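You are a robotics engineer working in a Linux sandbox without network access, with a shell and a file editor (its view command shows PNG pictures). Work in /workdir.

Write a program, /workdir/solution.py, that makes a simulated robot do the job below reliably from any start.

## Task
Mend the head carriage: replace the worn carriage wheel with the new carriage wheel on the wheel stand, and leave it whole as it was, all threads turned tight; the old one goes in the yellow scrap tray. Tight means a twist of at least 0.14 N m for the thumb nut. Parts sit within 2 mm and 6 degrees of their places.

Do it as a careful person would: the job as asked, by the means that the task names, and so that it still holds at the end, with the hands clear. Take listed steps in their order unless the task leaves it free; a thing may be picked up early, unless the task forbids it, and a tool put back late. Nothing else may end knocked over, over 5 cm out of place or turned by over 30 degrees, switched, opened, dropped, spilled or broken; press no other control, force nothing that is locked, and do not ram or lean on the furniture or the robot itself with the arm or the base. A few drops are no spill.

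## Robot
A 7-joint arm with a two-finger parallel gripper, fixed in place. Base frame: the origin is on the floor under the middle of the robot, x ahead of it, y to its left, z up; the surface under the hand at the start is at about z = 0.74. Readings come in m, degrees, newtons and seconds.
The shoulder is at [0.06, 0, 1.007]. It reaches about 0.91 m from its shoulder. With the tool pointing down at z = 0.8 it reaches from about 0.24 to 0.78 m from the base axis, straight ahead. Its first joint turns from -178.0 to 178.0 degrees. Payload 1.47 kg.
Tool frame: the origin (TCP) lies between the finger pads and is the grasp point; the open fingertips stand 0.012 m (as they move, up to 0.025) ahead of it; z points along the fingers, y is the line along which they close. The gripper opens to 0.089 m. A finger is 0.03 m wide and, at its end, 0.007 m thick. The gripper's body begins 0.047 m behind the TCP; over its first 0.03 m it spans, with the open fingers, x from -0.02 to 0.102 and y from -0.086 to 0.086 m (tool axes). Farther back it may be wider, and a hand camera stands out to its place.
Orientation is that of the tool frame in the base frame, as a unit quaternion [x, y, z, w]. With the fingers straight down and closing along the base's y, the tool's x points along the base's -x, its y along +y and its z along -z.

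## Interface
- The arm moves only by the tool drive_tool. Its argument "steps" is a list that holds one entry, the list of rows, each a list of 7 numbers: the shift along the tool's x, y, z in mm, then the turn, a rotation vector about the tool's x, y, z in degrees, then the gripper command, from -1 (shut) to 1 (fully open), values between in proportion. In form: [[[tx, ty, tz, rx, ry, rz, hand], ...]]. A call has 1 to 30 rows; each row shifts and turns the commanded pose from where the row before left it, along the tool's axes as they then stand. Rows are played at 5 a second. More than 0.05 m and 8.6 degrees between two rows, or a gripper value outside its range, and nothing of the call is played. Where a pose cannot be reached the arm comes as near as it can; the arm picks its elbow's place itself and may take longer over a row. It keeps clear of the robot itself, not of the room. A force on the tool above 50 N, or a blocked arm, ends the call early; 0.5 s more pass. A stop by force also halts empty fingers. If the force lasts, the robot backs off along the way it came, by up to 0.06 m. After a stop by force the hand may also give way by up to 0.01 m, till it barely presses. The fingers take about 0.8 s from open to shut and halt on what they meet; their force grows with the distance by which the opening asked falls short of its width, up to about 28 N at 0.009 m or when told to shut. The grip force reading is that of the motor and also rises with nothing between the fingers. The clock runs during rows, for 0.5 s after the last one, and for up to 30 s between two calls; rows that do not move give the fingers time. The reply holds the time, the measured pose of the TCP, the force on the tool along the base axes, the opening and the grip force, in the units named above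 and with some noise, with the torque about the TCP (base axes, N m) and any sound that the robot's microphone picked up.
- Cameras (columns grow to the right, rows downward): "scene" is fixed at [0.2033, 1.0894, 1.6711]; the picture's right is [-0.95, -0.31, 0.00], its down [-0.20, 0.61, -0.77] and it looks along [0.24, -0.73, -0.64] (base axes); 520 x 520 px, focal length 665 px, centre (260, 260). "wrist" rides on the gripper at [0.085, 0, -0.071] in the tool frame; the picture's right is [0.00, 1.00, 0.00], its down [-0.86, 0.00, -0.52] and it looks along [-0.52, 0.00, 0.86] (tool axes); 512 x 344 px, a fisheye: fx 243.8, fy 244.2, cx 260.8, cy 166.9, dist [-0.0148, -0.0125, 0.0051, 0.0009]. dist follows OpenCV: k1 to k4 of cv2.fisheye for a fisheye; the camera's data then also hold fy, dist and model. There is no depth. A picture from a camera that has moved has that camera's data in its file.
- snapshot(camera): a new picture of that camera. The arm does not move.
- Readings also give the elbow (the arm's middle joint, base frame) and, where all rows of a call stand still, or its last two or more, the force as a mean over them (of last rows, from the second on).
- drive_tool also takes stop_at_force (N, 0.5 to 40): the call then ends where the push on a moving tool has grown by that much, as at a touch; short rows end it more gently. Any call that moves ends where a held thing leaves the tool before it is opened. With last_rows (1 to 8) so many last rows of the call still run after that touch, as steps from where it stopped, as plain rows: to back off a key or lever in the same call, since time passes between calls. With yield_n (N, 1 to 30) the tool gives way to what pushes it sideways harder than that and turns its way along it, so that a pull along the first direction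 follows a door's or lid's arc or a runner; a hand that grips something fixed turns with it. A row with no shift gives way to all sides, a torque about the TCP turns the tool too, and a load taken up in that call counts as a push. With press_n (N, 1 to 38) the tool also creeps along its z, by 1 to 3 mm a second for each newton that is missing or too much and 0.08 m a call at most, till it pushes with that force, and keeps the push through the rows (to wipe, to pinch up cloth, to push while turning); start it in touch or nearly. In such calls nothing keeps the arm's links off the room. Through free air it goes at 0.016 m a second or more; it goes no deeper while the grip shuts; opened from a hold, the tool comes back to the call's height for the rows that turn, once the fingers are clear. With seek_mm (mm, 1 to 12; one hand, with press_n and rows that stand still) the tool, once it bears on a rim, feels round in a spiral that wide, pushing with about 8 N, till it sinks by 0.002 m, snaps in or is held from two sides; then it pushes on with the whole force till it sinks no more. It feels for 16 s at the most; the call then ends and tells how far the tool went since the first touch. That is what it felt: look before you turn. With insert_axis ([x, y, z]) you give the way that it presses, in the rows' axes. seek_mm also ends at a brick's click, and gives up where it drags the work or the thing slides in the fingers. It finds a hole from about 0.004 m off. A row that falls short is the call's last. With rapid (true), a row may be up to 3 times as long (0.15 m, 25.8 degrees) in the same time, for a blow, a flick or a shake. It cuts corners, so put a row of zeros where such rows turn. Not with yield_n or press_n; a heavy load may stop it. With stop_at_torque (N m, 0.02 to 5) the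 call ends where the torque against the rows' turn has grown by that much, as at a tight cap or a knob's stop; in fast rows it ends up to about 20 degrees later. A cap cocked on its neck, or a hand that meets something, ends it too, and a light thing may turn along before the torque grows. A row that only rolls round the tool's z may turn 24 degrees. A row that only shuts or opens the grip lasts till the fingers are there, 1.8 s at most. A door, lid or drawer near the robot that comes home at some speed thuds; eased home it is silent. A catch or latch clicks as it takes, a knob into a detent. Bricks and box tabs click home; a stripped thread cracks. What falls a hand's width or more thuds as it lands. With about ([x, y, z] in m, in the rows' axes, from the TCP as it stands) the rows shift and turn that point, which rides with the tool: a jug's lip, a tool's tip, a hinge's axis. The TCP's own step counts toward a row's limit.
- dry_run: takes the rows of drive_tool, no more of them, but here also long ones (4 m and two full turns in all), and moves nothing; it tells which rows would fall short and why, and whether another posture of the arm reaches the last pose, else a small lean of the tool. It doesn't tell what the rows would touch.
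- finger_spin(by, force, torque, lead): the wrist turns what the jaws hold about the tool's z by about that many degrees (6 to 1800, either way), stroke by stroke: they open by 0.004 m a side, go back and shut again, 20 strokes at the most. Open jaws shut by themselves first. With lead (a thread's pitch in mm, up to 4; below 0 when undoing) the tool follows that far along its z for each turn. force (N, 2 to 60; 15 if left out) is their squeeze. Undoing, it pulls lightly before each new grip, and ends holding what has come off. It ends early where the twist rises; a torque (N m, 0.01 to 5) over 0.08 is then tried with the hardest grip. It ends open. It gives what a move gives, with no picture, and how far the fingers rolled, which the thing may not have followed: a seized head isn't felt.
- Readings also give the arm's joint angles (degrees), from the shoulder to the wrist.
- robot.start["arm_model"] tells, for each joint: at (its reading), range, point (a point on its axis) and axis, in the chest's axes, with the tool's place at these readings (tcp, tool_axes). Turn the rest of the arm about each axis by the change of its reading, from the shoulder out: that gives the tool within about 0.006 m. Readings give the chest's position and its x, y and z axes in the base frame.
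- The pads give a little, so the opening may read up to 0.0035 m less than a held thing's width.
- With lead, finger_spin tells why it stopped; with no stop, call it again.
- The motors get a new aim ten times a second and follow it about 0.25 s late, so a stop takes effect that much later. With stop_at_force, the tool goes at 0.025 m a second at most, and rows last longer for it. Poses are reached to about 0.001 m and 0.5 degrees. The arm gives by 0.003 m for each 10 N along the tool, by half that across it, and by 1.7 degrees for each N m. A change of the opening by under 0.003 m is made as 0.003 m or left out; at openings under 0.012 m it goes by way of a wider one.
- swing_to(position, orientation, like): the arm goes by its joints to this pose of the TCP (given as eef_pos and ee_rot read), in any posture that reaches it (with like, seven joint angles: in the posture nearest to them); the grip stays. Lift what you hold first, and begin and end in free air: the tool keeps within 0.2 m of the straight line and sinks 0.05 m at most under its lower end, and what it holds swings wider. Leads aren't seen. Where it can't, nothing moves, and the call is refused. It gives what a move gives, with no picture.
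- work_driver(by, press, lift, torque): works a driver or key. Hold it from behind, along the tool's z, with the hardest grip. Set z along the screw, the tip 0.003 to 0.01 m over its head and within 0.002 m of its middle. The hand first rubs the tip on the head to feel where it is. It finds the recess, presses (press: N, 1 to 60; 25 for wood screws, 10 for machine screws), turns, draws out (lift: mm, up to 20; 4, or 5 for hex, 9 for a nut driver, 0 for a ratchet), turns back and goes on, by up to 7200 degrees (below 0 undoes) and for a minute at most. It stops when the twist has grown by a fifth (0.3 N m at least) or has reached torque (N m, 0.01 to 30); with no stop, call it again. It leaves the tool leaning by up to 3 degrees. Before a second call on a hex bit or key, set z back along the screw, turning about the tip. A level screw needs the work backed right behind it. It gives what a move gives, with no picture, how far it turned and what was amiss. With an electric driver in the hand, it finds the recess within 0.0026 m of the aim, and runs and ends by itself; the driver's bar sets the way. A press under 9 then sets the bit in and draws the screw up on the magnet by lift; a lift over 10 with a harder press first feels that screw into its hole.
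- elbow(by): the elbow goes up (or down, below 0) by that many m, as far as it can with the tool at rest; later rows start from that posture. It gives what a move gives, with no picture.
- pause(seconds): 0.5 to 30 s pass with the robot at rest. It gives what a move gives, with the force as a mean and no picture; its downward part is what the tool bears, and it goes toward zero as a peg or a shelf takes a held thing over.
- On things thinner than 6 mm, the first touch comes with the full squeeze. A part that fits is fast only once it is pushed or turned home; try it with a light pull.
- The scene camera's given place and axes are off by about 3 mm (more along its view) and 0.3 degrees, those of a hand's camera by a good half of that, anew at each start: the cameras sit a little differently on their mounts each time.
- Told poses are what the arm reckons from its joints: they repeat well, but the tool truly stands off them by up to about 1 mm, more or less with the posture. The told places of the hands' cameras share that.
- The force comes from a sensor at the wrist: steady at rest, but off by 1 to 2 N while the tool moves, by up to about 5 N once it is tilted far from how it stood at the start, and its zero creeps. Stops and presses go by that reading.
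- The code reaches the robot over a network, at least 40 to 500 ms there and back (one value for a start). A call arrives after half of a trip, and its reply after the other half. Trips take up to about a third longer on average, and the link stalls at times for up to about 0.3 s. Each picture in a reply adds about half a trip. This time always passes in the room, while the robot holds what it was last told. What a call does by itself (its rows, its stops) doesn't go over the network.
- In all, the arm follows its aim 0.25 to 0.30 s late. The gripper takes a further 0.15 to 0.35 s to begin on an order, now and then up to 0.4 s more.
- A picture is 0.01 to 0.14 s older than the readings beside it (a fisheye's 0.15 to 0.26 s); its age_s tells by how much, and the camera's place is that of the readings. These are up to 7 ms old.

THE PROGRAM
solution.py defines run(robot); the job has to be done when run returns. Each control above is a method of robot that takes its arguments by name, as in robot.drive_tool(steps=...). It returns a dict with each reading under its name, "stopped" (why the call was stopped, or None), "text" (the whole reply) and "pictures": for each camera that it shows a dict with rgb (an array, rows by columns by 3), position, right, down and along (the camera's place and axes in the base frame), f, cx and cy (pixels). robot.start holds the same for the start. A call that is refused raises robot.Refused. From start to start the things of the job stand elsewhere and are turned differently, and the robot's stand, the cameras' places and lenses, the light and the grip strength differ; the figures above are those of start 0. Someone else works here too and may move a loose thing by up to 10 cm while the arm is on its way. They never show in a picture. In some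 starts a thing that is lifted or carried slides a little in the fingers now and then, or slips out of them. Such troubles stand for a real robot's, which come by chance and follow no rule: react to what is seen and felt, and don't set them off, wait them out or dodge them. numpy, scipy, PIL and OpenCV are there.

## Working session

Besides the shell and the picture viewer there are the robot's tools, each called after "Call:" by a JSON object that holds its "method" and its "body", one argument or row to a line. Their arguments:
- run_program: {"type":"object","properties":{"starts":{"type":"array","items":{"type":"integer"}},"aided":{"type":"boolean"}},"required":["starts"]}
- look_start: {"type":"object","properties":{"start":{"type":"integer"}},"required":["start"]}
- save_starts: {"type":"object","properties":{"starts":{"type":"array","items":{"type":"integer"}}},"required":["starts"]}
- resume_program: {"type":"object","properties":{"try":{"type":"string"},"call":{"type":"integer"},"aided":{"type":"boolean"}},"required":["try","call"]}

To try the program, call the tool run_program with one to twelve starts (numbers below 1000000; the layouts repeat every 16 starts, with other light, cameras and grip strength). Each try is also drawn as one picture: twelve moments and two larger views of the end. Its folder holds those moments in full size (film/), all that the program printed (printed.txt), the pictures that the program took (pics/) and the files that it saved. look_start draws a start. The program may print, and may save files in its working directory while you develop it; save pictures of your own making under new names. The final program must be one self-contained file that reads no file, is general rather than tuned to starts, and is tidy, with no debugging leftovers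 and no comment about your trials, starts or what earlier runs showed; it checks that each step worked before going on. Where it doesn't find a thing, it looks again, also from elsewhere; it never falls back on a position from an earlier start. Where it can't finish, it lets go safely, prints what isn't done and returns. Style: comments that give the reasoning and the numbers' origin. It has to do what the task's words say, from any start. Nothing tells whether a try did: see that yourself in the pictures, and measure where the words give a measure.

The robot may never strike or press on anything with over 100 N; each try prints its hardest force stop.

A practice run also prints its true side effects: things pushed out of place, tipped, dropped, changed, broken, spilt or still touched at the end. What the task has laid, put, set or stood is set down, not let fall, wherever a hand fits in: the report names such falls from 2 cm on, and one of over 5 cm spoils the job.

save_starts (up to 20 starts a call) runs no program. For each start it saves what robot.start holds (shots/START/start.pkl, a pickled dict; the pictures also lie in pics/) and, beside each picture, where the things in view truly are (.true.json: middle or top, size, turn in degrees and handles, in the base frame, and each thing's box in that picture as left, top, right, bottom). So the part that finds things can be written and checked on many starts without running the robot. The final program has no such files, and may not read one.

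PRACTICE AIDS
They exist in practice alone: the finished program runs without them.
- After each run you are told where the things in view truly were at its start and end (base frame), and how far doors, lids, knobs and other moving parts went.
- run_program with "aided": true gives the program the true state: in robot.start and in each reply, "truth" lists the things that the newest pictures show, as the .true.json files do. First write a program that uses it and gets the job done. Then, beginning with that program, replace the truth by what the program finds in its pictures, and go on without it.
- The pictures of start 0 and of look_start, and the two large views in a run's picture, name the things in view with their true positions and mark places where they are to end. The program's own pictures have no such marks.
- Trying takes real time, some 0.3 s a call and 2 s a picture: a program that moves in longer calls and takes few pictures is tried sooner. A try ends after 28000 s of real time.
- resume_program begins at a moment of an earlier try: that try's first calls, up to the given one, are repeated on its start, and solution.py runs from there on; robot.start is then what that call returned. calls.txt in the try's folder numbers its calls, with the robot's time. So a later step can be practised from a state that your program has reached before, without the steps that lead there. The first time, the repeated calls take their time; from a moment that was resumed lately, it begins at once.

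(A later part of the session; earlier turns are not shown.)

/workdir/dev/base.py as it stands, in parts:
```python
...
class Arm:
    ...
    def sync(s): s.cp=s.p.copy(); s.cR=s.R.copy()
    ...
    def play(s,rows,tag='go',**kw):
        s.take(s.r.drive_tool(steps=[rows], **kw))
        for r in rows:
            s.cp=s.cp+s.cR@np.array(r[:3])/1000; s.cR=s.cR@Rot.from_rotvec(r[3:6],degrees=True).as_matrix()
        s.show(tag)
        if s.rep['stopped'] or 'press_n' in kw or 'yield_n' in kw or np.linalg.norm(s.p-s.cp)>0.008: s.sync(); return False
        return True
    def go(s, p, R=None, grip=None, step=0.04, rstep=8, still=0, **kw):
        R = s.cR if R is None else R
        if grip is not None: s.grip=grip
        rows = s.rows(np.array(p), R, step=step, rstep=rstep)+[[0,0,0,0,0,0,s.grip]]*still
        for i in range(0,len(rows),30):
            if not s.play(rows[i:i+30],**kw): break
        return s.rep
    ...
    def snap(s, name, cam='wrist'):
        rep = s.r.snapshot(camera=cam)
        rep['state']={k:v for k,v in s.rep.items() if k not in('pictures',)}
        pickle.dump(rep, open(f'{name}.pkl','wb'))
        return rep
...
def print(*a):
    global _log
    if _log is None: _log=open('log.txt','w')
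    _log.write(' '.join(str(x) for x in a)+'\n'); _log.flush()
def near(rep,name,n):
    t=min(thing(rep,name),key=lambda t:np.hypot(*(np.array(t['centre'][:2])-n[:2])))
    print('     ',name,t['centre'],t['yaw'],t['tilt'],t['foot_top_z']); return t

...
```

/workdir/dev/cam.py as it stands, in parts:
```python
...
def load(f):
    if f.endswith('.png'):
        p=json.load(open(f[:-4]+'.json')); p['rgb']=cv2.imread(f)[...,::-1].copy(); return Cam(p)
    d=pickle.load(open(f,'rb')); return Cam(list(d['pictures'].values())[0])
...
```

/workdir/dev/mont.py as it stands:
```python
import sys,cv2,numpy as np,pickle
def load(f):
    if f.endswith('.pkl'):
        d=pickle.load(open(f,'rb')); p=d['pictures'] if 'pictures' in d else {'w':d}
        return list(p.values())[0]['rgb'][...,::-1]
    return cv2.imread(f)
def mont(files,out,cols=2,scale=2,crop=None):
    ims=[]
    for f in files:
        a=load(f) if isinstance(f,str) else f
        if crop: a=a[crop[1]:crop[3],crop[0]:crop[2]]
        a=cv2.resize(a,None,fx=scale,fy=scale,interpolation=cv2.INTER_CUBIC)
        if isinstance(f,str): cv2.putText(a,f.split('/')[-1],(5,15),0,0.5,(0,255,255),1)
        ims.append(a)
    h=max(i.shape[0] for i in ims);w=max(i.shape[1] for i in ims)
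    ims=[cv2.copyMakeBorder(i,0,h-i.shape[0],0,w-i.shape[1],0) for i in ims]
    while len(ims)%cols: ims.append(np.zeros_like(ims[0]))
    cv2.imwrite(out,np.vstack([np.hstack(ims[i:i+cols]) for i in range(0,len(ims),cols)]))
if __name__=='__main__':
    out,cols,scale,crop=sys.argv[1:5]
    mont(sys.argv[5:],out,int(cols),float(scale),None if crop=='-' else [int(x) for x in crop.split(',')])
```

Call:
{"method": "run_program", "body": {
  "starts": [0,1,2,3,4,5,6,7,9,10,13,14],
  "aided": true
}}

```text
start 0: the program ran to its end; ended at 1082 s after 325 calls; force stops 0; side effects: none; picture: runs/012_start0/film.png
truly, at the start (base frame, m): carriage wheel middle [0.566, 0.166, 0.759], turned -90.0 degrees; carriage wheel middle [0.403, -0.022, 0.757], turned -59.0 degrees; front plate middle [0.536, 0.138, 0.778], turned -90.0 degrees; thumb nut middle [0.566, 0.166, 0.78], turned -90.0 degrees; thumb nut middle [0.566, 0.11, 0.78], turned -90.0 degrees; thumb nut middle [0.505, 0.138, 0.78], turned -90.0 degrees; worn carriage wheel middle [0.505, 0.138, 0.759], turned -90.0 degrees; yellow scrap tray top [0.545, 0.368, 0.744], turned -90.0 degrees; wheel stand middle [0.403, -0.022, 0.748], turned -59.0 degrees; scrap tray middle [0.545, 0.368, 0.752], turned -90.0 degrees
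truly, at the end (base frame, m): carriage wheel middle [0.566, 0.166, 0.759], turned -90.0 degrees; carriage wheel middle [0.505, 0.138, 0.759], turned -59.0 degrees; front plate middle [0.536, 0.138, 0.778], turned -90.0 degrees; thumb nut middle [0.566, 0.166, 0.781], turned -71.0 degrees; thumb nut middle [0.566, 0.11, 0.781], turned 28.0 degrees; thumb nut middle [0.505, 0.138, 0.781], turned 82.0 degrees; worn carriage wheel middle [0.545, 0.369, 0.749], turned -90.0 degrees; yellow scrap tray top [0.545, 0.368, 0.744], turned -90.0 degrees; wheel stand middle [0.403, -0.022, 0.748], turned -59.0 degrees; scrap tray middle [0.545, 0.368, 0.752], turned -90.0 degrees; gold stepper driver middle [0.508, -0.145, 0.755], turned -90.0 degrees; blue stepper driver middle [0.56, -0.145, 0.755], turned -90.0 degrees; blue stepper driver middle [0.508, -0.195, 0.755], turned -90.0 degrees; antistatic mat middle [0.56, -0.17, 0.742], turned -90.0 degrees; gold stepper driver middle [0.56, -0.195, 0.755], turned -90.0 degrees; blue stepper driver middle [0.612, -0.195, 0.755], turned -90.0 degrees

start 1: the program ran to its end; ended at 551 s after 203 calls; force stops 0; side effects: carriage plate is still touched; picture: runs/012_start1/film.png
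truly, at the start (base frame, m): carriage wheel middle [0.616, 0.06, 0.759], turned -90.0 degrees; carriage wheel middle [0.466, -0.012, 0.757], turned -91.0 degrees; front plate middle [0.586, 0.088, 0.778], turned -90.0 degrees; thumb nut middle [0.616, 0.116, 0.78], turned -90.0 degrees; thumb nut middle [0.616, 0.06, 0.78], turned -90.0 degrees; thumb nut middle [0.555, 0.088, 0.78], turned -90.0 degrees; worn carriage wheel middle [0.555, 0.088, 0.759], turned -90.0 degrees; yellow scrap tray top [0.595, 0.318, 0.744], turned -90.0 degrees; scrap tray middle [0.595, 0.318, 0.752], turned -90.0 degrees; wheel stand middle [0.466, -0.012, 0.748], turned -91.0 degrees
truly, at the end (base frame, m): carriage wheel middle [0.616, 0.116, 0.759], turned -90.0 degrees; carriage wheel middle [0.616, 0.06, 0.759], turned -90.0 degrees; carriage wheel middle [0.555, 0.088, 0.759], turned -91.0 degrees; front plate middle [0.587, 0.088, 0.793], turned -90.0 degrees; thumb nut middle [0.501, 0.148, 0.747], turned 0.0 degrees; thumb nut middle [0.371, 0.148, 0.747], turned 105.0 degrees; thumb nut middle [0.437, 0.148, 0.747], turned 37.0 degrees; worn carriage wheel middle [0.594, 0.319, 0.749], turned -90.0 degrees; yellow scrap tray top [0.595, 0.318, 0.744], turned -90.0 degrees; wheel stand middle [0.466, -0.012, 0.748], turned -91.0 degrees; scrap tray middle [0.595, 0.318, 0.752], turned -90.0 degrees; carriage leaflet middle [0.871, 0.129, 0.873], turned -77.0 degrees; blue stepper driver middle [0.61, -0.195, 0.755], turned -90.0 degrees; gold stepper driver middle [0.558, -0.195, 0.755], turned -90.0 degrees; antistatic mat middle [0.61, -0.22, 0.742], turned -90.0 degrees; gold stepper driver middle [0.61, -0.245, 0.755], turned -90.0 degrees

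start 2: the program ran to its end; ended at 1014 s after 329 calls; force stops 0; side effects: none; picture: runs/012_start2/film.png
truly, at the start (base frame, m): carriage wheel middle [0.766, 0.016, 0.759], turned -90.0 degrees; carriage wheel middle [0.619, -0.117, 0.757], turned -107.0 degrees; front plate middle [0.736, -0.012, 0.778], turned -90.0 degrees; thumb nut middle [0.766, 0.016, 0.78], turned -90.0 degrees; thumb nut middle [0.766, -0.04, 0.78], turned -90.0 degrees; thumb nut middle [0.705, -0.012, 0.78], turned -90.0 degrees; worn carriage wheel middle [0.705, -0.012, 0.759], turned -90.0 degrees; yellow scrap tray top [0.745, 0.218, 0.744], turned -90.0 degrees; wheel stand middle [0.619, -0.117, 0.748], turned -107.0 degrees
truly, at the end (base frame, m): carriage wheel middle [0.766, 0.016, 0.759], turned -90.0 degrees; carriage wheel middle [0.706, -0.012, 0.759], turned -107.0 degrees; front plate middle [0.735, -0.012, 0.778], turned -90.0 degrees; thumb nut middle [0.766, 0.016, 0.781], turned 74.0 degrees; thumb nut middle [0.766, -0.04, 0.781], turned 99.0 degrees; thumb nut middle [0.705, -0.012, 0.781], turned 84.0 degrees; worn carriage wheel middle [0.745, 0.218, 0.749], turned -90.0 degrees; yellow scrap tray top [0.745, 0.218, 0.744], turned -90.0 degrees; wheel stand middle [0.619, -0.117, 0.748], turned -107.0 degrees; scrap tray middle [0.745, 0.218, 0.752], turned -90.0 degrees; gold stepper driver middle [0.708, -0.295, 0.755], turned -90.0 degrees; blue stepper driver middle [0.76, -0.295, 0.755], turned -90.0 degrees; carriage leaflet middle [1.015, 0.026, 0.873], turned -81.0 degrees; blue stepper driver middle [0.708, -0.345, 0.755], turned -90.0 degrees; antistatic mat middle [0.76, -0.32, 0.742], turned -90.0 degrees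; gold stepper driver middle [0.76, -0.345, 0.755], turned -90.0 degrees

start 3: the program ran to its end; ended at 567 s after 183 calls; force stops 0; side effects: vwheel new is still touched; picture: runs/012_start3/film.png
truly, at the start (base frame, m): carriage wheel middle [0.716, 0.11, 0.759], turned -90.0 degrees; carriage wheel middle [0.7, 0.017, 0.757], turned -103.0 degrees; front plate middle [0.686, 0.138, 0.778], turned -90.0 degrees; thumb nut middle [0.716, 0.166, 0.78], turned -90.0 degrees; thumb nut middle [0.716, 0.11, 0.78], turned -90.0 degrees; thumb nut middle [0.655, 0.138, 0.78], turned -90.0 degrees; worn carriage wheel middle [0.655, 0.138, 0.759], turned -90.0 degrees; yellow scrap tray top [0.695, 0.368, 0.744], turned -90.0 degrees
truly, at the end (base frame, m): carriage wheel middle [0.716, 0.166, 0.759], turned -90.0 degrees; carriage wheel middle [0.716, 0.11, 0.759], turned -90.0 degrees; carriage wheel middle [0.656, 0.138, 0.784], turned -104.0 degrees; front plate middle [0.57, 0.117, 0.753], turned -90.0 degrees; thumb nut middle [0.602, 0.197, 0.747], turned -14.0 degrees; thumb nut middle [0.472, 0.198, 0.747], turned 105.0 degrees; thumb nut middle [0.536, 0.198, 0.747], turned 39.0 degrees; worn carriage wheel middle [0.682, 0.368, 0.749], turned -90.0 degrees; yellow scrap tray top [0.695, 0.368, 0.744], turned -90.0 degrees; wheel stand middle [0.7, 0.016, 0.748], turned -103.0 degrees; scrap tray middle [0.695, 0.368, 0.752], turned -90.0 degrees; carriage leaflet middle [0.906, 0.215, 0.873], turned -83.0 degrees; gold stepper driver middle [0.658, -0.145, 0.755], turned -90.0 degrees; antistatic mat middle [0.71, -0.17, 0.742], turned -90.0 degrees; blue stepper driver middle [0.658, -0.195, 0.755], turned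 -90.0 degrees

start 4: the program ran to its end; ended at 305 s after 78 calls; force stops 0; side effects: none; picture: runs/012_start4/film.png
truly, at the start (base frame, m): carriage wheel middle [0.666, 0.01, 0.759], turned -90.0 degrees; carriage wheel middle [0.523, -0.087, 0.757], turned -115.0 degrees; front plate middle [0.636, 0.038, 0.778], turned -90.0 degrees; thumb nut middle [0.666, 0.066, 0.78], turned -90.0 degrees; thumb nut middle [0.666, 0.01, 0.78], turned -90.0 degrees; thumb nut middle [0.605, 0.038, 0.78], turned -90.0 degrees; worn carriage wheel middle [0.605, 0.038, 0.759], turned -90.0 degrees; yellow scrap tray top [0.645, 0.268, 0.744], turned -90.0 degrees; scrap tray middle [0.645, 0.268, 0.752], turned -90.0 degrees; wheel stand middle [0.523, -0.087, 0.748], turned -115.0 degrees
truly, at the end (base frame, m): carriage wheel middle [0.666, 0.066, 0.759], turned -90.0 degrees; carriage wheel middle [0.666, 0.01, 0.759], turned -90.0 degrees; carriage wheel middle [0.523, -0.087, 0.757], turned -115.0 degrees; front plate middle [0.636, 0.038, 0.778], turned -90.0 degrees; thumb nut middle [0.642, 0.109, 0.747], turned 49.0 degrees; thumb nut middle [0.422, 0.098, 0.747], turned 96.0 degrees; thumb nut middle [0.605, 0.038, 0.78], turned -90.0 degrees; worn carriage wheel middle [0.605, 0.038, 0.759], turned -90.0 degrees; yellow scrap tray top [0.645, 0.268, 0.744], turned -90.0 degrees; wheel stand middle [0.523, -0.087, 0.748], turned -115.0 degrees; scrap tray middle [0.645, 0.268, 0.752], turned -90.0 degrees; carriage leaflet middle [0.84, 0.051, 0.873], turned -92.0 degrees; gold stepper driver middle [0.608, -0.245, 0.755], turned -90.0 degrees; blue stepper driver middle [0.66, -0.245, 0.755], turned -90.0 degrees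; antistatic mat middle [0.66, -0.27, 0.742], turned -90.0 degrees; blue stepper driver middle [0.608, -0.295, 0.755], turned -90.0 degrees

start 5: the program ran to its end; ended at 1126 s after 333 calls; force stops 0; side effects: none; picture: runs/012_start5/film.png
truly, at the start (base frame, m): carriage wheel middle [0.716, 0.116, 0.759], turned -90.0 degrees; carriage wheel middle [0.658, -0.082, 0.757], turned -105.0 degrees; front plate middle [0.686, 0.088, 0.778], turned -90.0 degrees; thumb nut middle [0.716, 0.116, 0.78], turned -90.0 degrees; thumb nut middle [0.716, 0.06, 0.78], turned -90.0 degrees; thumb nut middle [0.655, 0.088, 0.78], turned -90.0 degrees; worn carriage wheel middle [0.655, 0.088, 0.759], turned -90.0 degrees; yellow scrap tray top [0.695, 0.318, 0.744], turned -90.0 degrees
truly, at the end (base frame, m): carriage wheel middle [0.716, 0.116, 0.759], turned -90.0 degrees; carriage wheel middle [0.655, 0.088, 0.759], turned -105.0 degrees; front plate middle [0.686, 0.088, 0.778], turned -90.0 degrees; thumb nut middle [0.716, 0.116, 0.781], turned -159.0 degrees; thumb nut middle [0.716, 0.06, 0.781], turned 89.0 degrees; thumb nut middle [0.655, 0.088, 0.781], turned 72.0 degrees; worn carriage wheel middle [0.695, 0.318, 0.749], turned -90.0 degrees; yellow scrap tray top [0.695, 0.318, 0.744], turned -90.0 degrees; wheel stand middle [0.658, -0.082, 0.748], turned -105.0 degrees; scrap tray middle [0.695, 0.318, 0.752], turned -90.0 degrees; gold stepper driver middle [0.658, -0.195, 0.755], turned -90.0 degrees; blue stepper driver middle [0.71, -0.195, 0.755], turned -90.0 degrees; carriage leaflet middle [0.95, 0.126, 0.873], turned -85.0 degrees; blue stepper driver middle [0.658, -0.245, 0.755], turned -90.0 degrees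; antistatic mat middle [0.71, -0.22, 0.742], turned -90.0 degrees; gold stepper driver middle [0.71, -0.245, 0.755], turned -90.0 degrees

start 6: the program ran to its end; ended at 515 s after 199 calls; force stops 0; side effects: carriage plate is still touched; picture: runs/012_start6/film.png
truly, at the start (base frame, m): carriage wheel middle [0.666, 0.01, 0.759], turned -90.0 degrees; carriage wheel middle [0.628, -0.079, 0.757], turned -65.0 degrees; front plate middle [0.636, 0.038, 0.778], turned -90.0 degrees; thumb nut middle [0.666, 0.066, 0.78], turned -90.0 degrees; thumb nut middle [0.666, 0.01, 0.78], turned -90.0 degrees; thumb nut middle [0.605, 0.038, 0.78], turned -90.0 degrees; worn carriage wheel middle [0.605, 0.038, 0.759], turned -90.0 degrees; yellow scrap tray top [0.645, 0.268, 0.744], turned -90.0 degrees; scrap tray middle [0.645, 0.268, 0.752], turned -90.0 degrees
truly, at the end (base frame, m): carriage wheel middle [0.666, 0.066, 0.759], turned -90.0 degrees; carriage wheel middle [0.666, 0.009, 0.759], turned -90.0 degrees; carriage wheel middle [0.606, 0.038, 0.759], turned -66.0 degrees; front plate middle [0.636, 0.037, 0.792], turned -90.0 degrees; thumb nut middle [0.551, 0.098, 0.747], turned -174.0 degrees; thumb nut middle [0.421, 0.098, 0.747], turned 103.0 degrees; thumb nut middle [0.486, 0.098, 0.747], turned 45.0 degrees; worn carriage wheel middle [0.646, 0.268, 0.749], turned -90.0 degrees; yellow scrap tray top [0.645, 0.268, 0.744], turned -90.0 degrees; wheel stand middle [0.628, -0.079, 0.748], turned -65.0 degrees; scrap tray middle [0.645, 0.268, 0.752], turned -90.0 degrees; carriage leaflet middle [0.941, 0.021, 0.873], turned -103.0 degrees; blue stepper driver middle [0.66, -0.245, 0.755], turned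 -90.0 degrees; gold stepper driver middle [0.608, -0.245, 0.755], turned -90.0 degrees; antistatic mat middle [0.66, -0.27, 0.742], turned -90.0 degrees; gold stepper driver middle [0.66, -0.295, 0.755], turned -90.0 degrees

start 7: the program ran to its end; ended at 493 s after 157 calls; force stops 0; side effects: none; picture: runs/012_start7/film.png
truly, at the start (base frame, m): carriage wheel middle [0.716, 0.166, 0.759], turned -90.0 degrees; carriage wheel middle [0.628, -0.023, 0.757], turned -113.0 degrees; front plate middle [0.686, 0.138, 0.778], turned -90.0 degrees; thumb nut middle [0.716, 0.166, 0.78], turned -90.0 degrees; thumb nut middle [0.716, 0.11, 0.78], turned -90.0 degrees; thumb nut middle [0.655, 0.138, 0.78], turned -90.0 degrees; worn carriage wheel middle [0.655, 0.138, 0.759], turned -90.0 degrees; yellow scrap tray top [0.695, 0.368, 0.744], turned -90.0 degrees; wheel stand middle [0.628, -0.023, 0.748], turned -113.0 degrees; gold stepper driver middle [0.658, -0.145, 0.755], turned -90.0 degrees; blue stepper driver middle [0.658, -0.195, 0.755], turned -90.0 degrees
truly, at the end (base frame, m): carriage wheel middle [0.716, 0.166, 0.759], turned -90.0 degrees; carriage wheel middle [0.716, 0.11, 0.759], turned -90.0 degrees; carriage wheel middle [0.628, -0.023, 0.757], turned -113.0 degrees; front plate middle [0.571, 0.117, 0.753], turned -90.0 degrees; thumb nut middle [0.601, 0.198, 0.747], turned -166.0 degrees; thumb nut middle [0.471, 0.197, 0.747], turned 105.0 degrees; thumb nut middle [0.536, 0.198, 0.747], turned 42.0 degrees; worn carriage wheel middle [0.651, 0.202, 0.749], turned -64.0 degrees; yellow scrap tray top [0.695, 0.368, 0.744], turned -90.0 degrees; scrap tray middle [0.695, 0.368, 0.752],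 turned -90.0 degrees; wheel stand middle [0.628, -0.023, 0.748], turned -113.0 degrees; carriage leaflet middle [0.927, 0.226, 0.873], turned -76.0 degrees; gold stepper driver middle [0.658, -0.145, 0.755], turned -90.0 degrees; blue stepper driver middle [0.71, -0.145, 0.755], turned -90.0 degrees; antistatic mat middle [0.71, -0.17, 0.742], turned -90.0 degrees; blue stepper driver middle [0.658, -0.195, 0.755], turned -90.0 degrees

start 9: the program ran to its end; ended at 1063 s after 329 calls; force stops 0; side effects: none; picture: runs/012_start9/film.png
truly, at the start (base frame, m): carriage wheel middle [0.616, 0.01, 0.759], turned -90.0 degrees; carriage wheel middle [0.65, -0.086, 0.757], turned -74.0 degrees; front plate middle [0.586, 0.038, 0.778], turned -90.0 degrees; thumb nut middle [0.616, 0.066, 0.78], turned -90.0 degrees; thumb nut middle [0.616, 0.01, 0.78], turned -90.0 degrees; thumb nut middle [0.555, 0.038, 0.78], turned -90.0 degrees; worn carriage wheel middle [0.555, 0.038, 0.759], turned -90.0 degrees; yellow scrap tray top [0.595, 0.268, 0.744], turned -90.0 degrees; scrap tray middle [0.595, 0.268, 0.752], turned -90.0 degrees; wheel stand middle [0.65, -0.086, 0.748], turned -74.0 degrees; gold stepper driver middle [0.558, -0.245, 0.755], turned -90.0 degrees
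truly, at the end (base frame, m): carriage wheel middle [0.616, 0.01, 0.759], turned -90.0 degrees; carriage wheel middle [0.556, 0.038, 0.759], turned -75.0 degrees; front plate middle [0.586, 0.038, 0.778], turned -90.0 degrees; thumb nut middle [0.616, 0.066, 0.781], turned 15.0 degrees; thumb nut middle [0.616, 0.01, 0.781], turned 24.0 degrees; thumb nut middle [0.555, 0.038, 0.781], turned 78.0 degrees; worn carriage wheel middle [0.596, 0.268, 0.749], turned -90.0 degrees; yellow scrap tray top [0.595, 0.268, 0.744], turned -90.0 degrees; wheel stand middle [0.65, -0.086, 0.748], turned -74.0 degrees; scrap tray middle [0.595, 0.268, 0.752], turned -90.0 degrees; gold stepper driver middle [0.558, -0.245, 0.755], turned -90.0 degrees; blue stepper driver middle [0.61, -0.245, 0.755], turned -90.0 degrees; blue stepper driver middle [0.558, -0.295, 0.755], turned -90.0 degrees; antistatic mat middle [0.61, -0.27, 0.742], turned -90.0 degrees; gold stepper driver middle [0.61, -0.295, 0.755], turned -90.0 degrees; carriage leaflet middle [0.895, 0.108, 0.873], turned -74.0 degrees

start 10: the program ran to its end; ended at 558 s after 206 calls; force stops 0; side effects: none; picture: runs/012_start10/film.png
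truly, at the start (base frame, m): carriage wheel middle [0.666, -0.04, 0.759], turned -90.0 degrees; carriage wheel middle [0.582, -0.135, 0.757], turned -57.0 degrees; front plate middle [0.636, -0.012, 0.778], turned -90.0 degrees; thumb nut middle [0.666, 0.016, 0.78], turned -90.0 degrees; thumb nut middle [0.666, -0.04, 0.78], turned -90.0 degrees; thumb nut middle [0.605, -0.012, 0.78], turned -90.0 degrees; worn carriage wheel middle [0.605, -0.012, 0.759], turned -90.0 degrees; yellow scrap tray top [0.645, 0.218, 0.744], turned -90.0 degrees; wheel stand middle [0.582, -0.135, 0.748], turned -57.0 degrees; scrap tray middle [0.645, 0.218, 0.752], turned -90.0 degrees; gold stepper driver middle [0.608, -0.295, 0.755], turned -90.0 degrees
truly, at the end (base frame, m): carriage wheel middle [0.666, 0.016, 0.759], turned -90.0 degrees; carriage wheel middle [0.666, -0.04, 0.759], turned -90.0 degrees; carriage wheel middle [0.605, -0.013, 0.759], turned -57.0 degrees; front plate middle [0.461, -0.054, 0.753], turned -92.0 degrees; thumb nut middle [0.551, 0.047, 0.747], turned -8.0 degrees; thumb nut middle [0.422, 0.049, 0.747], turned 109.0 degrees; thumb nut middle [0.486, 0.048, 0.747], turned 46.0 degrees; wheel stand middle [0.582, -0.135, 0.748], turned -57.0 degrees; gold stepper driver middle [0.608, -0.295, 0.755], turned -90.0 degrees; blue stepper driver middle [0.66, -0.295, 0.755], turned -90.0 degrees; blue stepper driver middle [0.608, -0.345, 0.755], turned -90.0 degrees; antistatic mat middle [0.66, -0.32, 0.742], turned -90.0 degrees; gold stepper driver middle [0.66, -0.345, 0.755], turned -90.0 degrees; blue stepper driver middle [0.712, -0.345, 0.755], turned -90.0 degrees; carriage leaflet middle [0.959, 0.001, 0.873], turned -106.0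 degrees

start 13: the program ran to its end; ended at 588 s after 183 calls; force stops 0; side effects: vwheel new is still touched; picture: runs/012_start13/film.png
truly, at the start (base frame, m): carriage wheel middle [0.716, 0.066, 0.759], turned -90.0 degrees; carriage wheel middle [0.753, -0.1, 0.757], turned -108.0 degrees; front plate middle [0.686, 0.038, 0.778], turned -90.0 degrees; thumb nut middle [0.716, 0.066, 0.78], turned -90.0 degrees; thumb nut middle [0.716, 0.01, 0.78], turned -90.0 degrees; thumb nut middle [0.655, 0.038, 0.78], turned -90.0 degrees; worn carriage wheel middle [0.655, 0.038, 0.759], turned -90.0 degrees; yellow scrap tray top [0.695, 0.268, 0.744], turned -90.0 degrees; scrap tray middle [0.695, 0.268, 0.752], turned -90.0 degrees; wheel stand middle [0.753, -0.1, 0.748], turned -108.0 degrees; gold stepper driver middle [0.658, -0.245, 0.755], turned -90.0 degrees
truly, at the end (base frame, m): carriage wheel middle [0.716, 0.066, 0.759], turned -90.0 degrees; carriage wheel middle [0.716, 0.009, 0.759], turned -90.0 degrees; carriage wheel middle [0.656, 0.038, 0.784], turned -107.0 degrees; front plate middle [0.571, 0.017, 0.753], turned -90.0 degrees; thumb nut middle [0.601, 0.097, 0.747], turned 8.0 degrees; thumb nut middle [0.471, 0.097, 0.747], turned 106.0 degrees; thumb nut middle [0.538, 0.097, 0.747], turned 44.0 degrees; worn carriage wheel middle [0.695, 0.268, 0.749], turned -90.0 degrees; yellow scrap tray top [0.695, 0.268, 0.744], turned -90.0 degrees; wheel stand middle [0.753, -0.101, 0.748], turned -108.0 degrees; scrap tray middle [0.695, 0.268, 0.752], turned -90.0 degrees; gold stepper driver middle [0.658, -0.245, 0.755], turned -90.0 degrees; blue stepper driver middle [0.71, -0.245, 0.755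], turned -90.0 degrees; carriage leaflet middle [0.967, 0.019, 0.873], turned -96.0 degrees; antistatic mat middle [0.71, -0.27, 0.742], turned -90.0 degrees; blue stepper driver middle [0.658, -0.295, 0.755], turned -90.0 degrees

start 14: the program ran to its end; ended at 532 s after 183 calls; force stops 0; side effects: vwheel new is still touched; picture: runs/012_start14/film.png
truly, at the start (base frame, m): carriage wheel middle [0.616, 0.166, 0.759], turned -90.0 degrees; carriage wheel middle [0.599, -0.046, 0.757], turned -109.0 degrees; front plate middle [0.586, 0.138, 0.778], turned -90.0 degrees; thumb nut middle [0.616, 0.166, 0.78], turned -90.0 degrees; thumb nut middle [0.616, 0.11, 0.78], turned -90.0 degrees; thumb nut middle [0.555, 0.138, 0.78], turned -90.0 degrees; worn carriage wheel middle [0.555, 0.138, 0.759], turned -90.0 degrees; yellow scrap tray top [0.595, 0.368, 0.744], turned -90.0 degrees; scrap tray middle [0.595, 0.368, 0.752], turned -90.0 degrees; wheel stand middle [0.599, -0.046, 0.748], turned -109.0 degrees
truly, at the end (base frame, m): carriage wheel middle [0.616, 0.166, 0.759], turned -90.0 degrees; carriage wheel middle [0.616, 0.11, 0.759], turned -90.0 degrees; carriage wheel middle [0.556, 0.138, 0.784], turned -109.0 degrees; front plate middle [0.47, 0.118, 0.753], turned -90.0 degrees; thumb nut middle [0.501, 0.198, 0.747], turned 6.0 degrees; thumb nut middle [0.373, 0.2, 0.747], turned 103.0 degrees; thumb nut middle [0.436, 0.199, 0.747], turned 45.0 degrees; worn carriage wheel middle [0.594, 0.368, 0.749], turned -90.0 degrees; yellow scrap tray top [0.595, 0.368, 0.744], turned -90.0 degrees; wheel stand middle [0.599, -0.046, 0.748], turned -109.0 degrees; scrap tray middle [0.595, 0.368, 0.752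], turned -90.0 degrees; gold stepper driver middle [0.558, -0.145, 0.755], turned -90.0 degrees; antistatic mat middle [0.61, -0.17, 0.742], turned -90.0 degrees; blue stepper driver middle [0.558, -0.195, 0.755], turned -90.0 degrees; gold stepper driver middle [0.61, -0.195, 0.755], turned -90.0 degrees; carriage leaflet middle [0.922, 0.231, 0.873], turned -99.0 degrees
```

```bash
cd /workdir; cat > dev/f.sh <<'E'
#!/bin/bash
sed "s/tilt \[[^]]*\]//; s/j7 [-0-9.]*//; s/'stops so far[^']*'//; s/'mean force[^']*'//; s/: the force on the tool changed by as much as was a[ske]*/ TOUCH/; s/ T \[[^]]*\]//; s/\[\]$//" "$@" | cut -c1-210
E
chmod +x dev/f.sh; for s in 4 7; do echo START $s; dev/f.sh runs/012_start$s/log.txt | grep -B5 LOST; done; echo 10; dev/f.sh runs/012_start10/log.txt | tail -32 | head -16;  for s in 3 13 14; do echo START $s; dev/f.sh runs/012_start$s/log.txt | tail -5; done; for s in 1 6; do echo START $s; dev/f.sh runs/012_start$s/log.txt | tail -5; done
```

```text
START 4
      thumb nut [0.666, 0.067, 0.788] 72.0 0 [0.781, 0.795]
OFF 12
go t 290.1 [0.6655 0.0669 0.8137] err [-0.5  0.6 -0.2] yaw -95.3  F [0.4, -0.1, 0.2] w 0.0239 27.9  
go t 291.9 [0.6652 0.1081 0.8142] err [-0.8  0.1  0.3] yaw -94.9  F [0.1, 0.5, 0.1] w 0.0239 28.2  
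go t 293.6 [0.6217 0.1088 0.8143] err [55.7  0.8  0.4] yaw -132.6  F [0.6, 0.5, 0.6] w 0.0 22.4  ['stopped in row 5: the held thing left the tool; the commanded pose is ']
LOST n1 out
START 7
go t 475.0 [0.6557 0.1386 0.7797] err [0.2 0.6 0. ] yaw 179.7  F [0.2, -0.4, 0.4] w 0.0345 0.0  
hand t 476.5 [0.6558 0.1385 0.78  ] err [0.3 0.5 0.3] yaw 179.7  F [0.3, -0.6, 0.1] w 0.0239 27.3  
go t 480.7 [0.6551 0.1379 0.8102] err [-0.4 -0.1  0.5] yaw 179.7  F [0.2, -0.3, -0.1] w 0.0239 27.6  
      worn carriage wheel [0.655, 0.138, 0.789] -90.0 0 [0.784, 0.794]
go t 483.0 [0.6511 0.2417 0.8115] err [   6.1 -126.3   -0.5] yaw 179.7  F [0.2, -0.2, 0.2] w 0.0 20.5  ['stopped in row 6: the held thing left the tool; the commanded pose is ']
LOST worn out
10
go t 521.2 [ 0.583  -0.1358  0.7901] err [ 1.  -0.8  0.4] yaw -179.7  F [-0.3, 0.1, -0.4] w 0.0241 27.7  
      carriage wheel [0.582, -0.135, 0.769] -57.0 0 [0.764, 0.774]
go t 522.3 [ 0.5826 -0.1354  0.8121] err [ 0.6 -0.4  0.1] yaw -179.7  F [-0.5, 0.0, -0.3] w 0.0241 28.1  
go t 524.8 [ 0.6058 -0.0128  0.812 ] err [ 0.5 -0.  -0. ] yaw -179.7  F [-0.2, -0.1, -0.3] w 0.0241 28.0  
      carriage wheel [0.605, -0.012, 0.791] -57.0 0 [0.786, 0.796]
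go t 531.9 [ 0.6064 -0.0132  0.7828] err [ 1.1 -0.4 -0. ] yaw -179.7  F [-0.6, 0.2, -0.3] w 0.0241 28.1  
go t 534.1 [ 0.6067 -0.0134  0.7801] err [ 1.4 -0.6  4.1] yaw -179.7  F [-0.4, 0.4, 0.2] w 0.0241 27.5  ['stopped in row 7 TOUCH']
      carriage wheel [0.605, -0.013, 0.759] -57.0 0 [0.754, 0.764]
hand t 535.6 [ 0.6066 -0.0135  0.7801] err [-0.1 -0.1  0. ] yaw -179.7  F [-0.5, 0.1, -0.2] w 0.0339 0.1  
go t 537.5 [ 0.6042 -0.0129  0.8299] err [-1.1 -0.1 -0.1] yaw -179.7  F [-0.5, 0.0, -0.4] w 0.0339 0.1  
      carriage wheel [0.605, -0.013, 0.759] -57.0 0 [0.754, 0.764]
go t 539.0 [ 0.6042 -0.0129  0.8297] err [-1.1 -0.1 -0.3] yaw -179.7  F [-0.5, 0.0, -0.3] w 0.028 0.1  
go t 540.5 [ 0.4872 -0.0303  0.8295] err [-0.8  0.7 -0.5] yaw 179.9  F [-0.4, 0.2, -0.3] w 0.028 0.1  
go t 542.0 [ 0.5271 -0.031   0.8244] err [-0.9 -0.  -0.6] yaw 179.8  F [-0.4, -0.2, -0.3] w 0.028 0.0  
go t 543.1 [ 0.5271 -0.0312  0.7977] err [-0.9 -0.2 -0.3] yaw 179.8  F [-0.5, 0.1, -0.2] w 0.028 0.1  
go t 545.0 [ 0.5272 -0.0307  0.7794] err [-0.8  0.3 -0.6] yaw 179.9  F [-0.6, 0.0, 0.1] w 0.028 0.0  
START 3
go t 562.7 [0.6549 0.1383 0.8123] err [-0.9 -0.4  0.3] yaw -180.0  F [-0.3, -0.3, 0.4] w 0.0232 28.0  
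      carriage wheel [0.656, 0.138, 0.792] -104.0 0 [0.787, 0.797]
go t 566.5 [0.6544 0.1382 0.804 ] err [-1.4 -0.5 21.2] yaw -180.0  F [-1.0, -0.2, 0.4] w 0.0232 27.9  ['stopped in row 12 TOUCH']
      carriage wheel [0.656, 0.138, 0.784] -104.0 0 [0.779, 0.789]
ABORT
START 13
go t 583.6 [0.6544 0.0395 0.8129] err [-0.8  0.6  0.9] yaw 179.8  F [-0.3, -0.6, -0.1] w 0.0231 27.6  
      carriage wheel [0.656, 0.038, 0.792] -107.0 0 [0.786, 0.797]
go t 587.5 [0.6536 0.039  0.8048] err [-1.6  0.1 22.8] yaw 179.8  F [-0.5, -0.7, 0.0] w 0.0231 28.4  ['stopped in row 12 TOUCH']
      carriage wheel [0.656, 0.038, 0.784] -107.0 1 [0.779, 0.789]
ABORT
START 14
go t 528.8 [0.555  0.1385 0.8118] err [-0.9  0.3 -0.2] yaw 179.8  F [0.1, 0.4, 0.2] w 0.0235 27.5  
      carriage wheel [0.556, 0.138, 0.792] -109.0 0 [0.787, 0.797]
go t 532.0 [0.5544 0.1381 0.8039] err [-1.5 -0.1 21.9] yaw 179.8  F [0.0, 0.4, -0.1] w 0.0235 27.4  ['stopped in row 12 TOUCH']
      carriage wheel [0.556, 0.138, 0.784] -109.0 0 [0.779, 0.789]
ABORT
START 1
go t 548.0 [0.5936 0.0875 0.8245] err [ 0.3 -0.5 -0.5] yaw 179.9  F [-0.1, -0.1, -0.4] w 0.0181 27.7  
      front plate [0.587, 0.088, 0.797] -90.0 0 [0.784, 0.811]
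go t 550.7 [0.5931 0.0875 0.8198] err [-0.2 -0.5 19.8] yaw 179.9  F [-0.4, -0.2, 0.2] w 0.0181 27.8  ['stopped in row 9 TOUCH']
      front plate [0.587, 0.088, 0.793] -90.0 0 [0.779, 0.806]
ABORT
START 6
go t 512.0 [0.643  0.0373 0.8251] err [-0.3 -0.7  0.1] yaw 179.9  F [-0.2, 0.2, -0.7] w 0.018 27.9  
      front plate [0.637, 0.037, 0.799] -90.0 0 [0.785, 0.812]
go t 514.6 [0.643  0.0379 0.8188] err [-0.3 -0.1 18.8] yaw -180.0  F [-0.7, 0.4, 0.1] w 0.018 27.4  ['stopped in row 10 TOUCH']
      front plate [0.636, 0.037, 0.792] -90.0 0 [0.779, 0.806]
ABORT
```

```bash
cd /workdir; dev/f.sh runs/012_start10/log.txt | grep -B6 -A3 LOST; for s in 4 7 10; do grep "'name'" runs/012_start$s/log.txt | cut -c1-170 | head -8; done;  python3 dev/mont.py tmp/l.png 3 1 - runs/012_start{4,7,10}/lost{0,1,2}.pkl; for s in 3 13 14 1 6; do tail -2 runs/012_start$s/calls.txt; done
```

```text
go t 540.5 [ 0.4872 -0.0303  0.8295] err [-0.8  0.7 -0.5] yaw 179.9  F [-0.4, 0.2, -0.3] w 0.028 0.1  
go t 542.0 [ 0.5271 -0.031   0.8244] err [-0.9 -0.  -0.6] yaw 179.8  F [-0.4, -0.2, -0.3] w 0.028 0.0  
go t 543.1 [ 0.5271 -0.0312  0.7977] err [-0.9 -0.2 -0.3] yaw 179.8  F [-0.5, 0.1, -0.2] w 0.028 0.1  
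go t 545.0 [ 0.5272 -0.0307  0.7794] err [-0.8  0.3 -0.6] yaw 179.9  F [-0.6, 0.0, 0.1] w 0.028 0.0  
hand t 546.6 [ 0.5272 -0.0307  0.7795] err [-0.8  0.3 -0.5] yaw 179.8  F [-0.5, 0.1, -0.1] w 0.0 22.4  
go t 548.1 [ 0.5271 -0.0309  0.825 ] err [-0.9  0.1  0. ] yaw 179.9  F [-0.6, 0.1, -0.4] w 0.0 22.9  
LOST plate lift2
go t 549.7 [ 0.5268 -0.0304  0.8497] err [-0.3  0.5 -0.3] yaw 179.8  F [-0.4, 0.1, -0.1] w 0.0875 0.0  
go t 551.0 [ 0.4873 -0.03    0.85  ] err [0.2 0.9 0. ] yaw 179.8  F [-0.5, 0.0, -0.4] w 0.0889 0.1  
go t 553.7 [0.5073 0.0047 0.8498] err [ 0.2  1.  -0.2] yaw 120.0  F [-0.8, 0.0, 0.0] w 0.0889 0.0  
     {'name': 'carriage wheel', 'centre': [0.666, 0.066, 0.759], 'size': [0.024, 0.024, 0.01], 'yaw': -90.0, 'tilt': 0, 'foot_top_z': [0.754, 0.764]}
     {'name': 'carriage wheel', 'centre': [0.666, 0.01, 0.759], 'size': [0.024, 0.024, 0.01], 'yaw': -90.0, 'tilt': 0, 'foot_top_z': [0.754, 0.764]}
     {'name': 'carriage wheel', 'centre': [0.523, -0.087, 0.757], 'size': [0.024, 0.024, 0.01], 'yaw': -115.0, 'tilt': 0, 'foot_top_z': [0.752, 0.762]}
     {'name': 'front plate', 'centre': [0.636, 0.038, 0.778], 'size': [0.08, 0.085, 0.027], 'yaw': -90.0, 'tilt': 0, 'foot_top_z': [0.764, 0.791]}
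     {'name': 'thumb nut', 'centre': [0.642, 0.109, 0.747], 'size': [0.025, 0.025, 0.014], 'yaw': 49.0, 'tilt': 0, 'foot_top_z': [0.74, 0.754]}
     {'name': 'thumb nut', 'centre': [0.422, 0.098, 0.747], 'size': [0.025, 0.025, 0.014], 'yaw': 96.0, 'tilt': 0, 'foot_top_z': [0.74, 0.754]}
     {'name': 'thumb nut', 'centre': [0.605, 0.038, 0.78], 'size': [0.025, 0.025, 0.014], 'yaw': -90.0, 'tilt': 0, 'foot_top_z': [0.773, 0.787]}
     {'name': 'worn carriage wheel', 'centre': [0.605, 0.038, 0.759], 'size': [0.024, 0.024, 0.01], 'yaw': -90.0, 'tilt': 0, 'foot_top_z': [0.754, 0.764]}
     {'name': 'carriage wheel', 'centre': [0.716, 0.166, 0.759], 'size': [0.024, 0.024, 0.01], 'yaw': -90.0, 'tilt': 0, 'foot_top_z': [0.754, 0.764]}
     {'name': 'carriage wheel', 'centre': [0.716, 0.11, 0.759], 'size': [0.024, 0.024, 0.01], 'yaw': -90.0, 'tilt': 0, 'foot_top_z': [0.754, 0.764]}
     {'name': 'carriage wheel', 'centre': [0.628, -0.023, 0.757], 'size': [0.024, 0.024, 0.01], 'yaw': -113.0, 'tilt': 0, 'foot_top_z': [0.752, 0.762]}
     {'name': 'front plate', 'centre': [0.571, 0.117, 0.753], 'size': [0.08, 0.085, 0.027], 'yaw': -90.0, 'tilt': 0, 'foot_top_z': [0.74, 0.767]}
     {'name': 'thumb nut', 'centre': [0.601, 0.198, 0.747], 'size': [0.025, 0.025, 0.014], 'yaw': -166.0, 'tilt': 0, 'foot_top_z': [0.74, 0.754]}
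     {'name': 'thumb nut', 'centre': [0.471, 0.197, 0.747], 'size': [0.025, 0.025, 0.014], 'yaw': 105.0, 'tilt': 0, 'foot_top_z': [0.74, 0.754]}
     {'name': 'thumb nut', 'centre': [0.536, 0.198, 0.747], 'size': [0.025, 0.025, 0.014], 'yaw': 42.0, 'tilt': 0, 'foot_top_z': [0.74, 0.754]}
     {'name': 'worn carriage wheel', 'centre': [0.651, 0.202, 0.749], 'size': [0.024, 0.024, 0.01], 'yaw': -64.0, 'tilt': 0, 'foot_top_z': [0.744, 0.754]}
     {'name': 'carriage wheel', 'centre': [0.666, 0.016, 0.759], 'size': [0.024, 0.024, 0.01], 'yaw': -90.0, 'tilt': 0, 'foot_top_z': [0.754, 0.764]}
     {'name': 'carriage wheel', 'centre': [0.666, -0.04, 0.759], 'size': [0.024, 0.024, 0.01], 'yaw': -90.0, 'tilt': 0, 'foot_top_z': [0.754, 0.764]}
     {'name': 'carriage wheel', 'centre': [0.605, -0.013, 0.759], 'size': [0.024, 0.024, 0.01], 'yaw': -57.0, 'tilt': 0, 'foot_top_z': [0.754, 0.764]}
     {'name': 'front plate', 'centre': [0.461, -0.054, 0.753], 'size': [0.08, 0.085, 0.027], 'yaw': -92.0, 'tilt': 0, 'foot_top_z': [0.74, 0.767]}
     {'name': 'thumb nut', 'centre': [0.551, 0.047, 0.747], 'size': [0.025, 0.025, 0.014], 'yaw': -8.0, 'tilt': 0, 'foot_top_z': [0.74, 0.754]}
     {'name': 'thumb nut', 'centre': [0.422, 0.049, 0.747], 'size': [0.025, 0.025, 0.014], 'yaw': 109.0, 'tilt': 0, 'foot_top_z': [0.74, 0.754]}
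     {'name': 'thumb nut', 'centre': [0.486, 0.048, 0.747], 'size': [0.025, 0.025, 0.014], 'yaw': 46.0, 'tilt': 0, 'foot_top_z': [0.74, 0.754]}
     {'name': 'worn carriage wheel', 'centre': [0.644, 0.219, 0.749], 'size': [0.024, 0.024, 0.01], 'yaw': -98.0, 'tilt': 0, 'foot_top_z': [0.744, 0.754]}
182 566.5 s drive_tool
183 566.8 s snapshot
182 587.5 s drive_tool
183 587.9 s snapshot
182 532.0 s drive_tool
183 532.2 s snapshot
202 550.7 s drive_tool
203 550.9 s snapshot
198 514.6 s drive_tool
199 514.7 s snapshot
```

View /workdir/tmp/l.png

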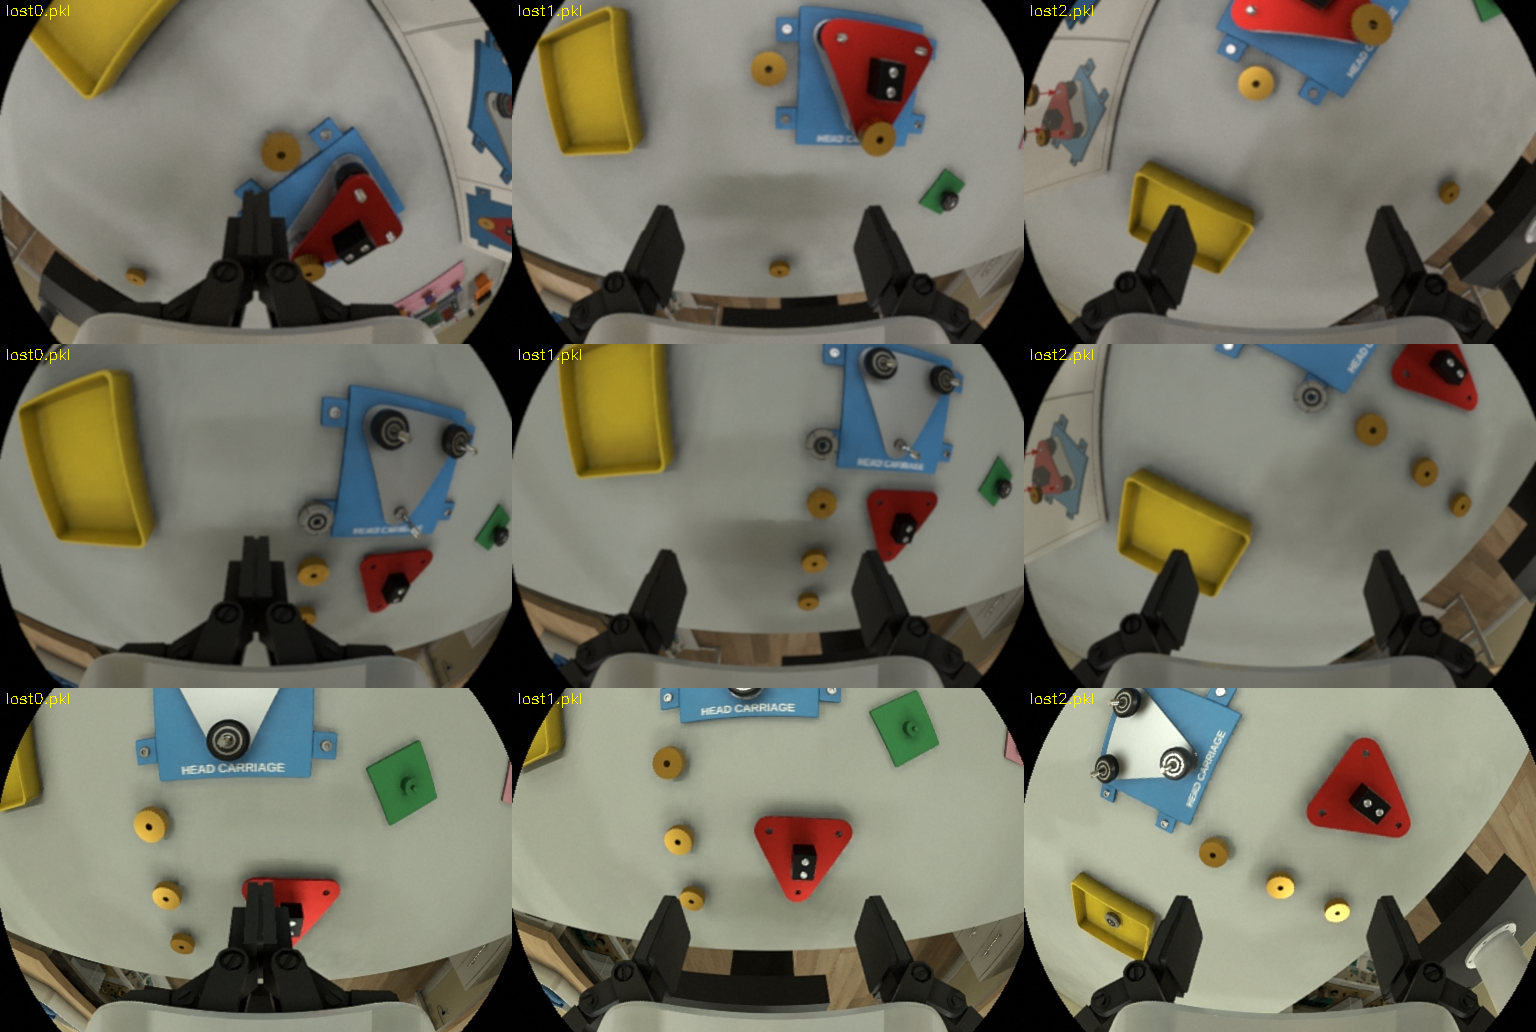

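```bash
cd /workdir; python3 - <<'E'
import pickle,glob,numpy as np,os
from scipy.spatial.transform import Rotation as Rot
np.set_printoptions(precision=1,suppress=True)
for s in (0,1,2,3,4,5,6,7,9,10,13,14):
    out=[]
    for f in sorted(glob.glob(f'runs/012_start{s}/*.pkl'),key=os.path.getmtime):
        b=os.path.basename(f)[:-4]
        if not b.endswith(('_up','_low','_at','_tray')): continue
        d=pickle.load(open(f,'rb')); st=d['state']; p=np.array(st['eef_pos']); R=Rot.from_quat(st['ee_rot']).as_matrix()
        nm={'n':'thumb nut','m':'thumb nut','p':'front plate','w':'wheel'}[b[0]]
        c=[t for t in d['truth'] if nm in t['name'] and 'centre' in t and 'stand' not in t['name']]
        if not c: out.append(b+':none'); continue
        t=min(c,key=lambda t:np.linalg.norm(np.array(t['centre'])-p-R[:,2]*0.02))
        q=R.T@(np.array(t['centre'])-p)*1000
        if b[0]=='p': q[0]+=7
        if np.hypot(q[0],q[1])>1.8 or t['tilt']>1: out.append(f"{b}:{q} tilt{t['tilt']} w{st['width']}")
    print(s,out)
E
cat > dev/e11.py <<'E'
def run(robot):
    a = Arm(robot); a.grip=-1
    nm='front plate' if robot.start['width']<0.02 else 'carriage wheel'
    z=a.p[2]
    for k,d in enumerate(([0,0],[0.0015,0],[0,-0.002],[-0.002,0.002])):
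        if k:
            a.sync(); a.go([*a.p[:2],z+0.003],step=0.002,stop_at_force=10); p0=a.p.copy()
            a.go(a.cp+[*d,0]); a.go(a.cp-[0,0,0.006],step=0.001,stop_at_force=3); near(a.rep,nm,a.p)
        a.play([[0,0,0,0,0,0,-1]]*5,'seek',press_n=8,seek_mm=4); print(a.rep['text'].split('chest axes')[1][60:]); near(a.rep,nm,a.p)
        a.snap(f's{k}')
E
cat dev/base.py dev/e11.py > solution.py
```

```text
0 ['m1_at:[-0.2 -0.1 23.2] tilt2 w0.0235', 'm2_up:[ 0.6 -0.9 22.2] tilt2 w0.024', 'm2_at:[ 0.5 -1.  21.9] tilt2 w0.024']
1 []
2 []
3 []
4 []
5 []
6 ['w1_up:[ 1.8  0.7 21.5] tilt0 w0.0241', 'w1_at:[ 1.9  0.7 21.4] tilt0 w0.0241']
7 []
9 []
10 ['n1_up:[ 0.6  0.  21.2] tilt2 w0.0245', 'n1_low:[ 0.1 -1.2 22.1] tilt2 w0.0245']
13 ['n2_low:[ 2.4  1.3 24.2] tilt0 w0.0237', 'p0_low:[-1.8  1.1 26.7] tilt0 w0.018', 'w1_up:[ 1.8  1.2 21.8] tilt0 w0.0231', 'w1_at:[ 1.6  1.4 21.9] tilt0 w0.0231']
14 ['n0_low:[ 1.8  0.1 21.1] tilt0 w0.0241']
```

Call:
{"method": "resume_program", "body": {
  "try": "runs/012_start3",
  "call": 182,
  "aided": true
}}

```text
start 3: the program ran to its end; ended at 615 s after 17 calls; force stops 0; side effects: vwheel new is still touched; picture: runs/013_start3/film.png
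truly, at the start (base frame, m): carriage wheel middle [0.716, 0.11, 0.759], turned -90.0 degrees; carriage wheel middle [0.7, 0.017, 0.757], turned -103.0 degrees; front plate middle [0.686, 0.138, 0.778], turned -90.0 degrees; thumb nut middle [0.716, 0.166, 0.78], turned -90.0 degrees; thumb nut middle [0.716, 0.11, 0.78], turned -90.0 degrees; thumb nut middle [0.655, 0.138, 0.78], turned -90.0 degrees; worn carriage wheel middle [0.655, 0.138, 0.759], turned -90.0 degrees; yellow scrap tray top [0.695, 0.368, 0.744], turned -90.0 degrees
truly, at the end (base frame, m): carriage wheel middle [0.716, 0.166, 0.759], turned -90.0 degrees; carriage wheel middle [0.716, 0.11, 0.759], turned -90.0 degrees; carriage wheel middle [0.655, 0.138, 0.759], turned -104.0 degrees; front plate middle [0.57, 0.117, 0.753], turned -90.0 degrees; thumb nut middle [0.602, 0.197, 0.747], turned -14.0 degrees; thumb nut middle [0.472, 0.198, 0.747], turned 105.0 degrees; thumb nut middle [0.536, 0.198, 0.747], turned 39.0 degrees; worn carriage wheel middle [0.682, 0.368, 0.749], turned -90.0 degrees; yellow scrap tray top [0.695, 0.368, 0.744], turned -90.0 degrees; wheel stand middle [0.7, 0.016, 0.748], turned -103.0 degrees; scrap tray middle [0.695, 0.368, 0.752], turned -90.0 degrees; carriage leaflet middle [0.906, 0.215, 0.873], turned -83.0 degrees; gold stepper driver middle [0.658, -0.145, 0.755], turned -90.0 degrees; antistatic mat middle [0.71, -0.17, 0.742], turned -90.0 degrees
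```

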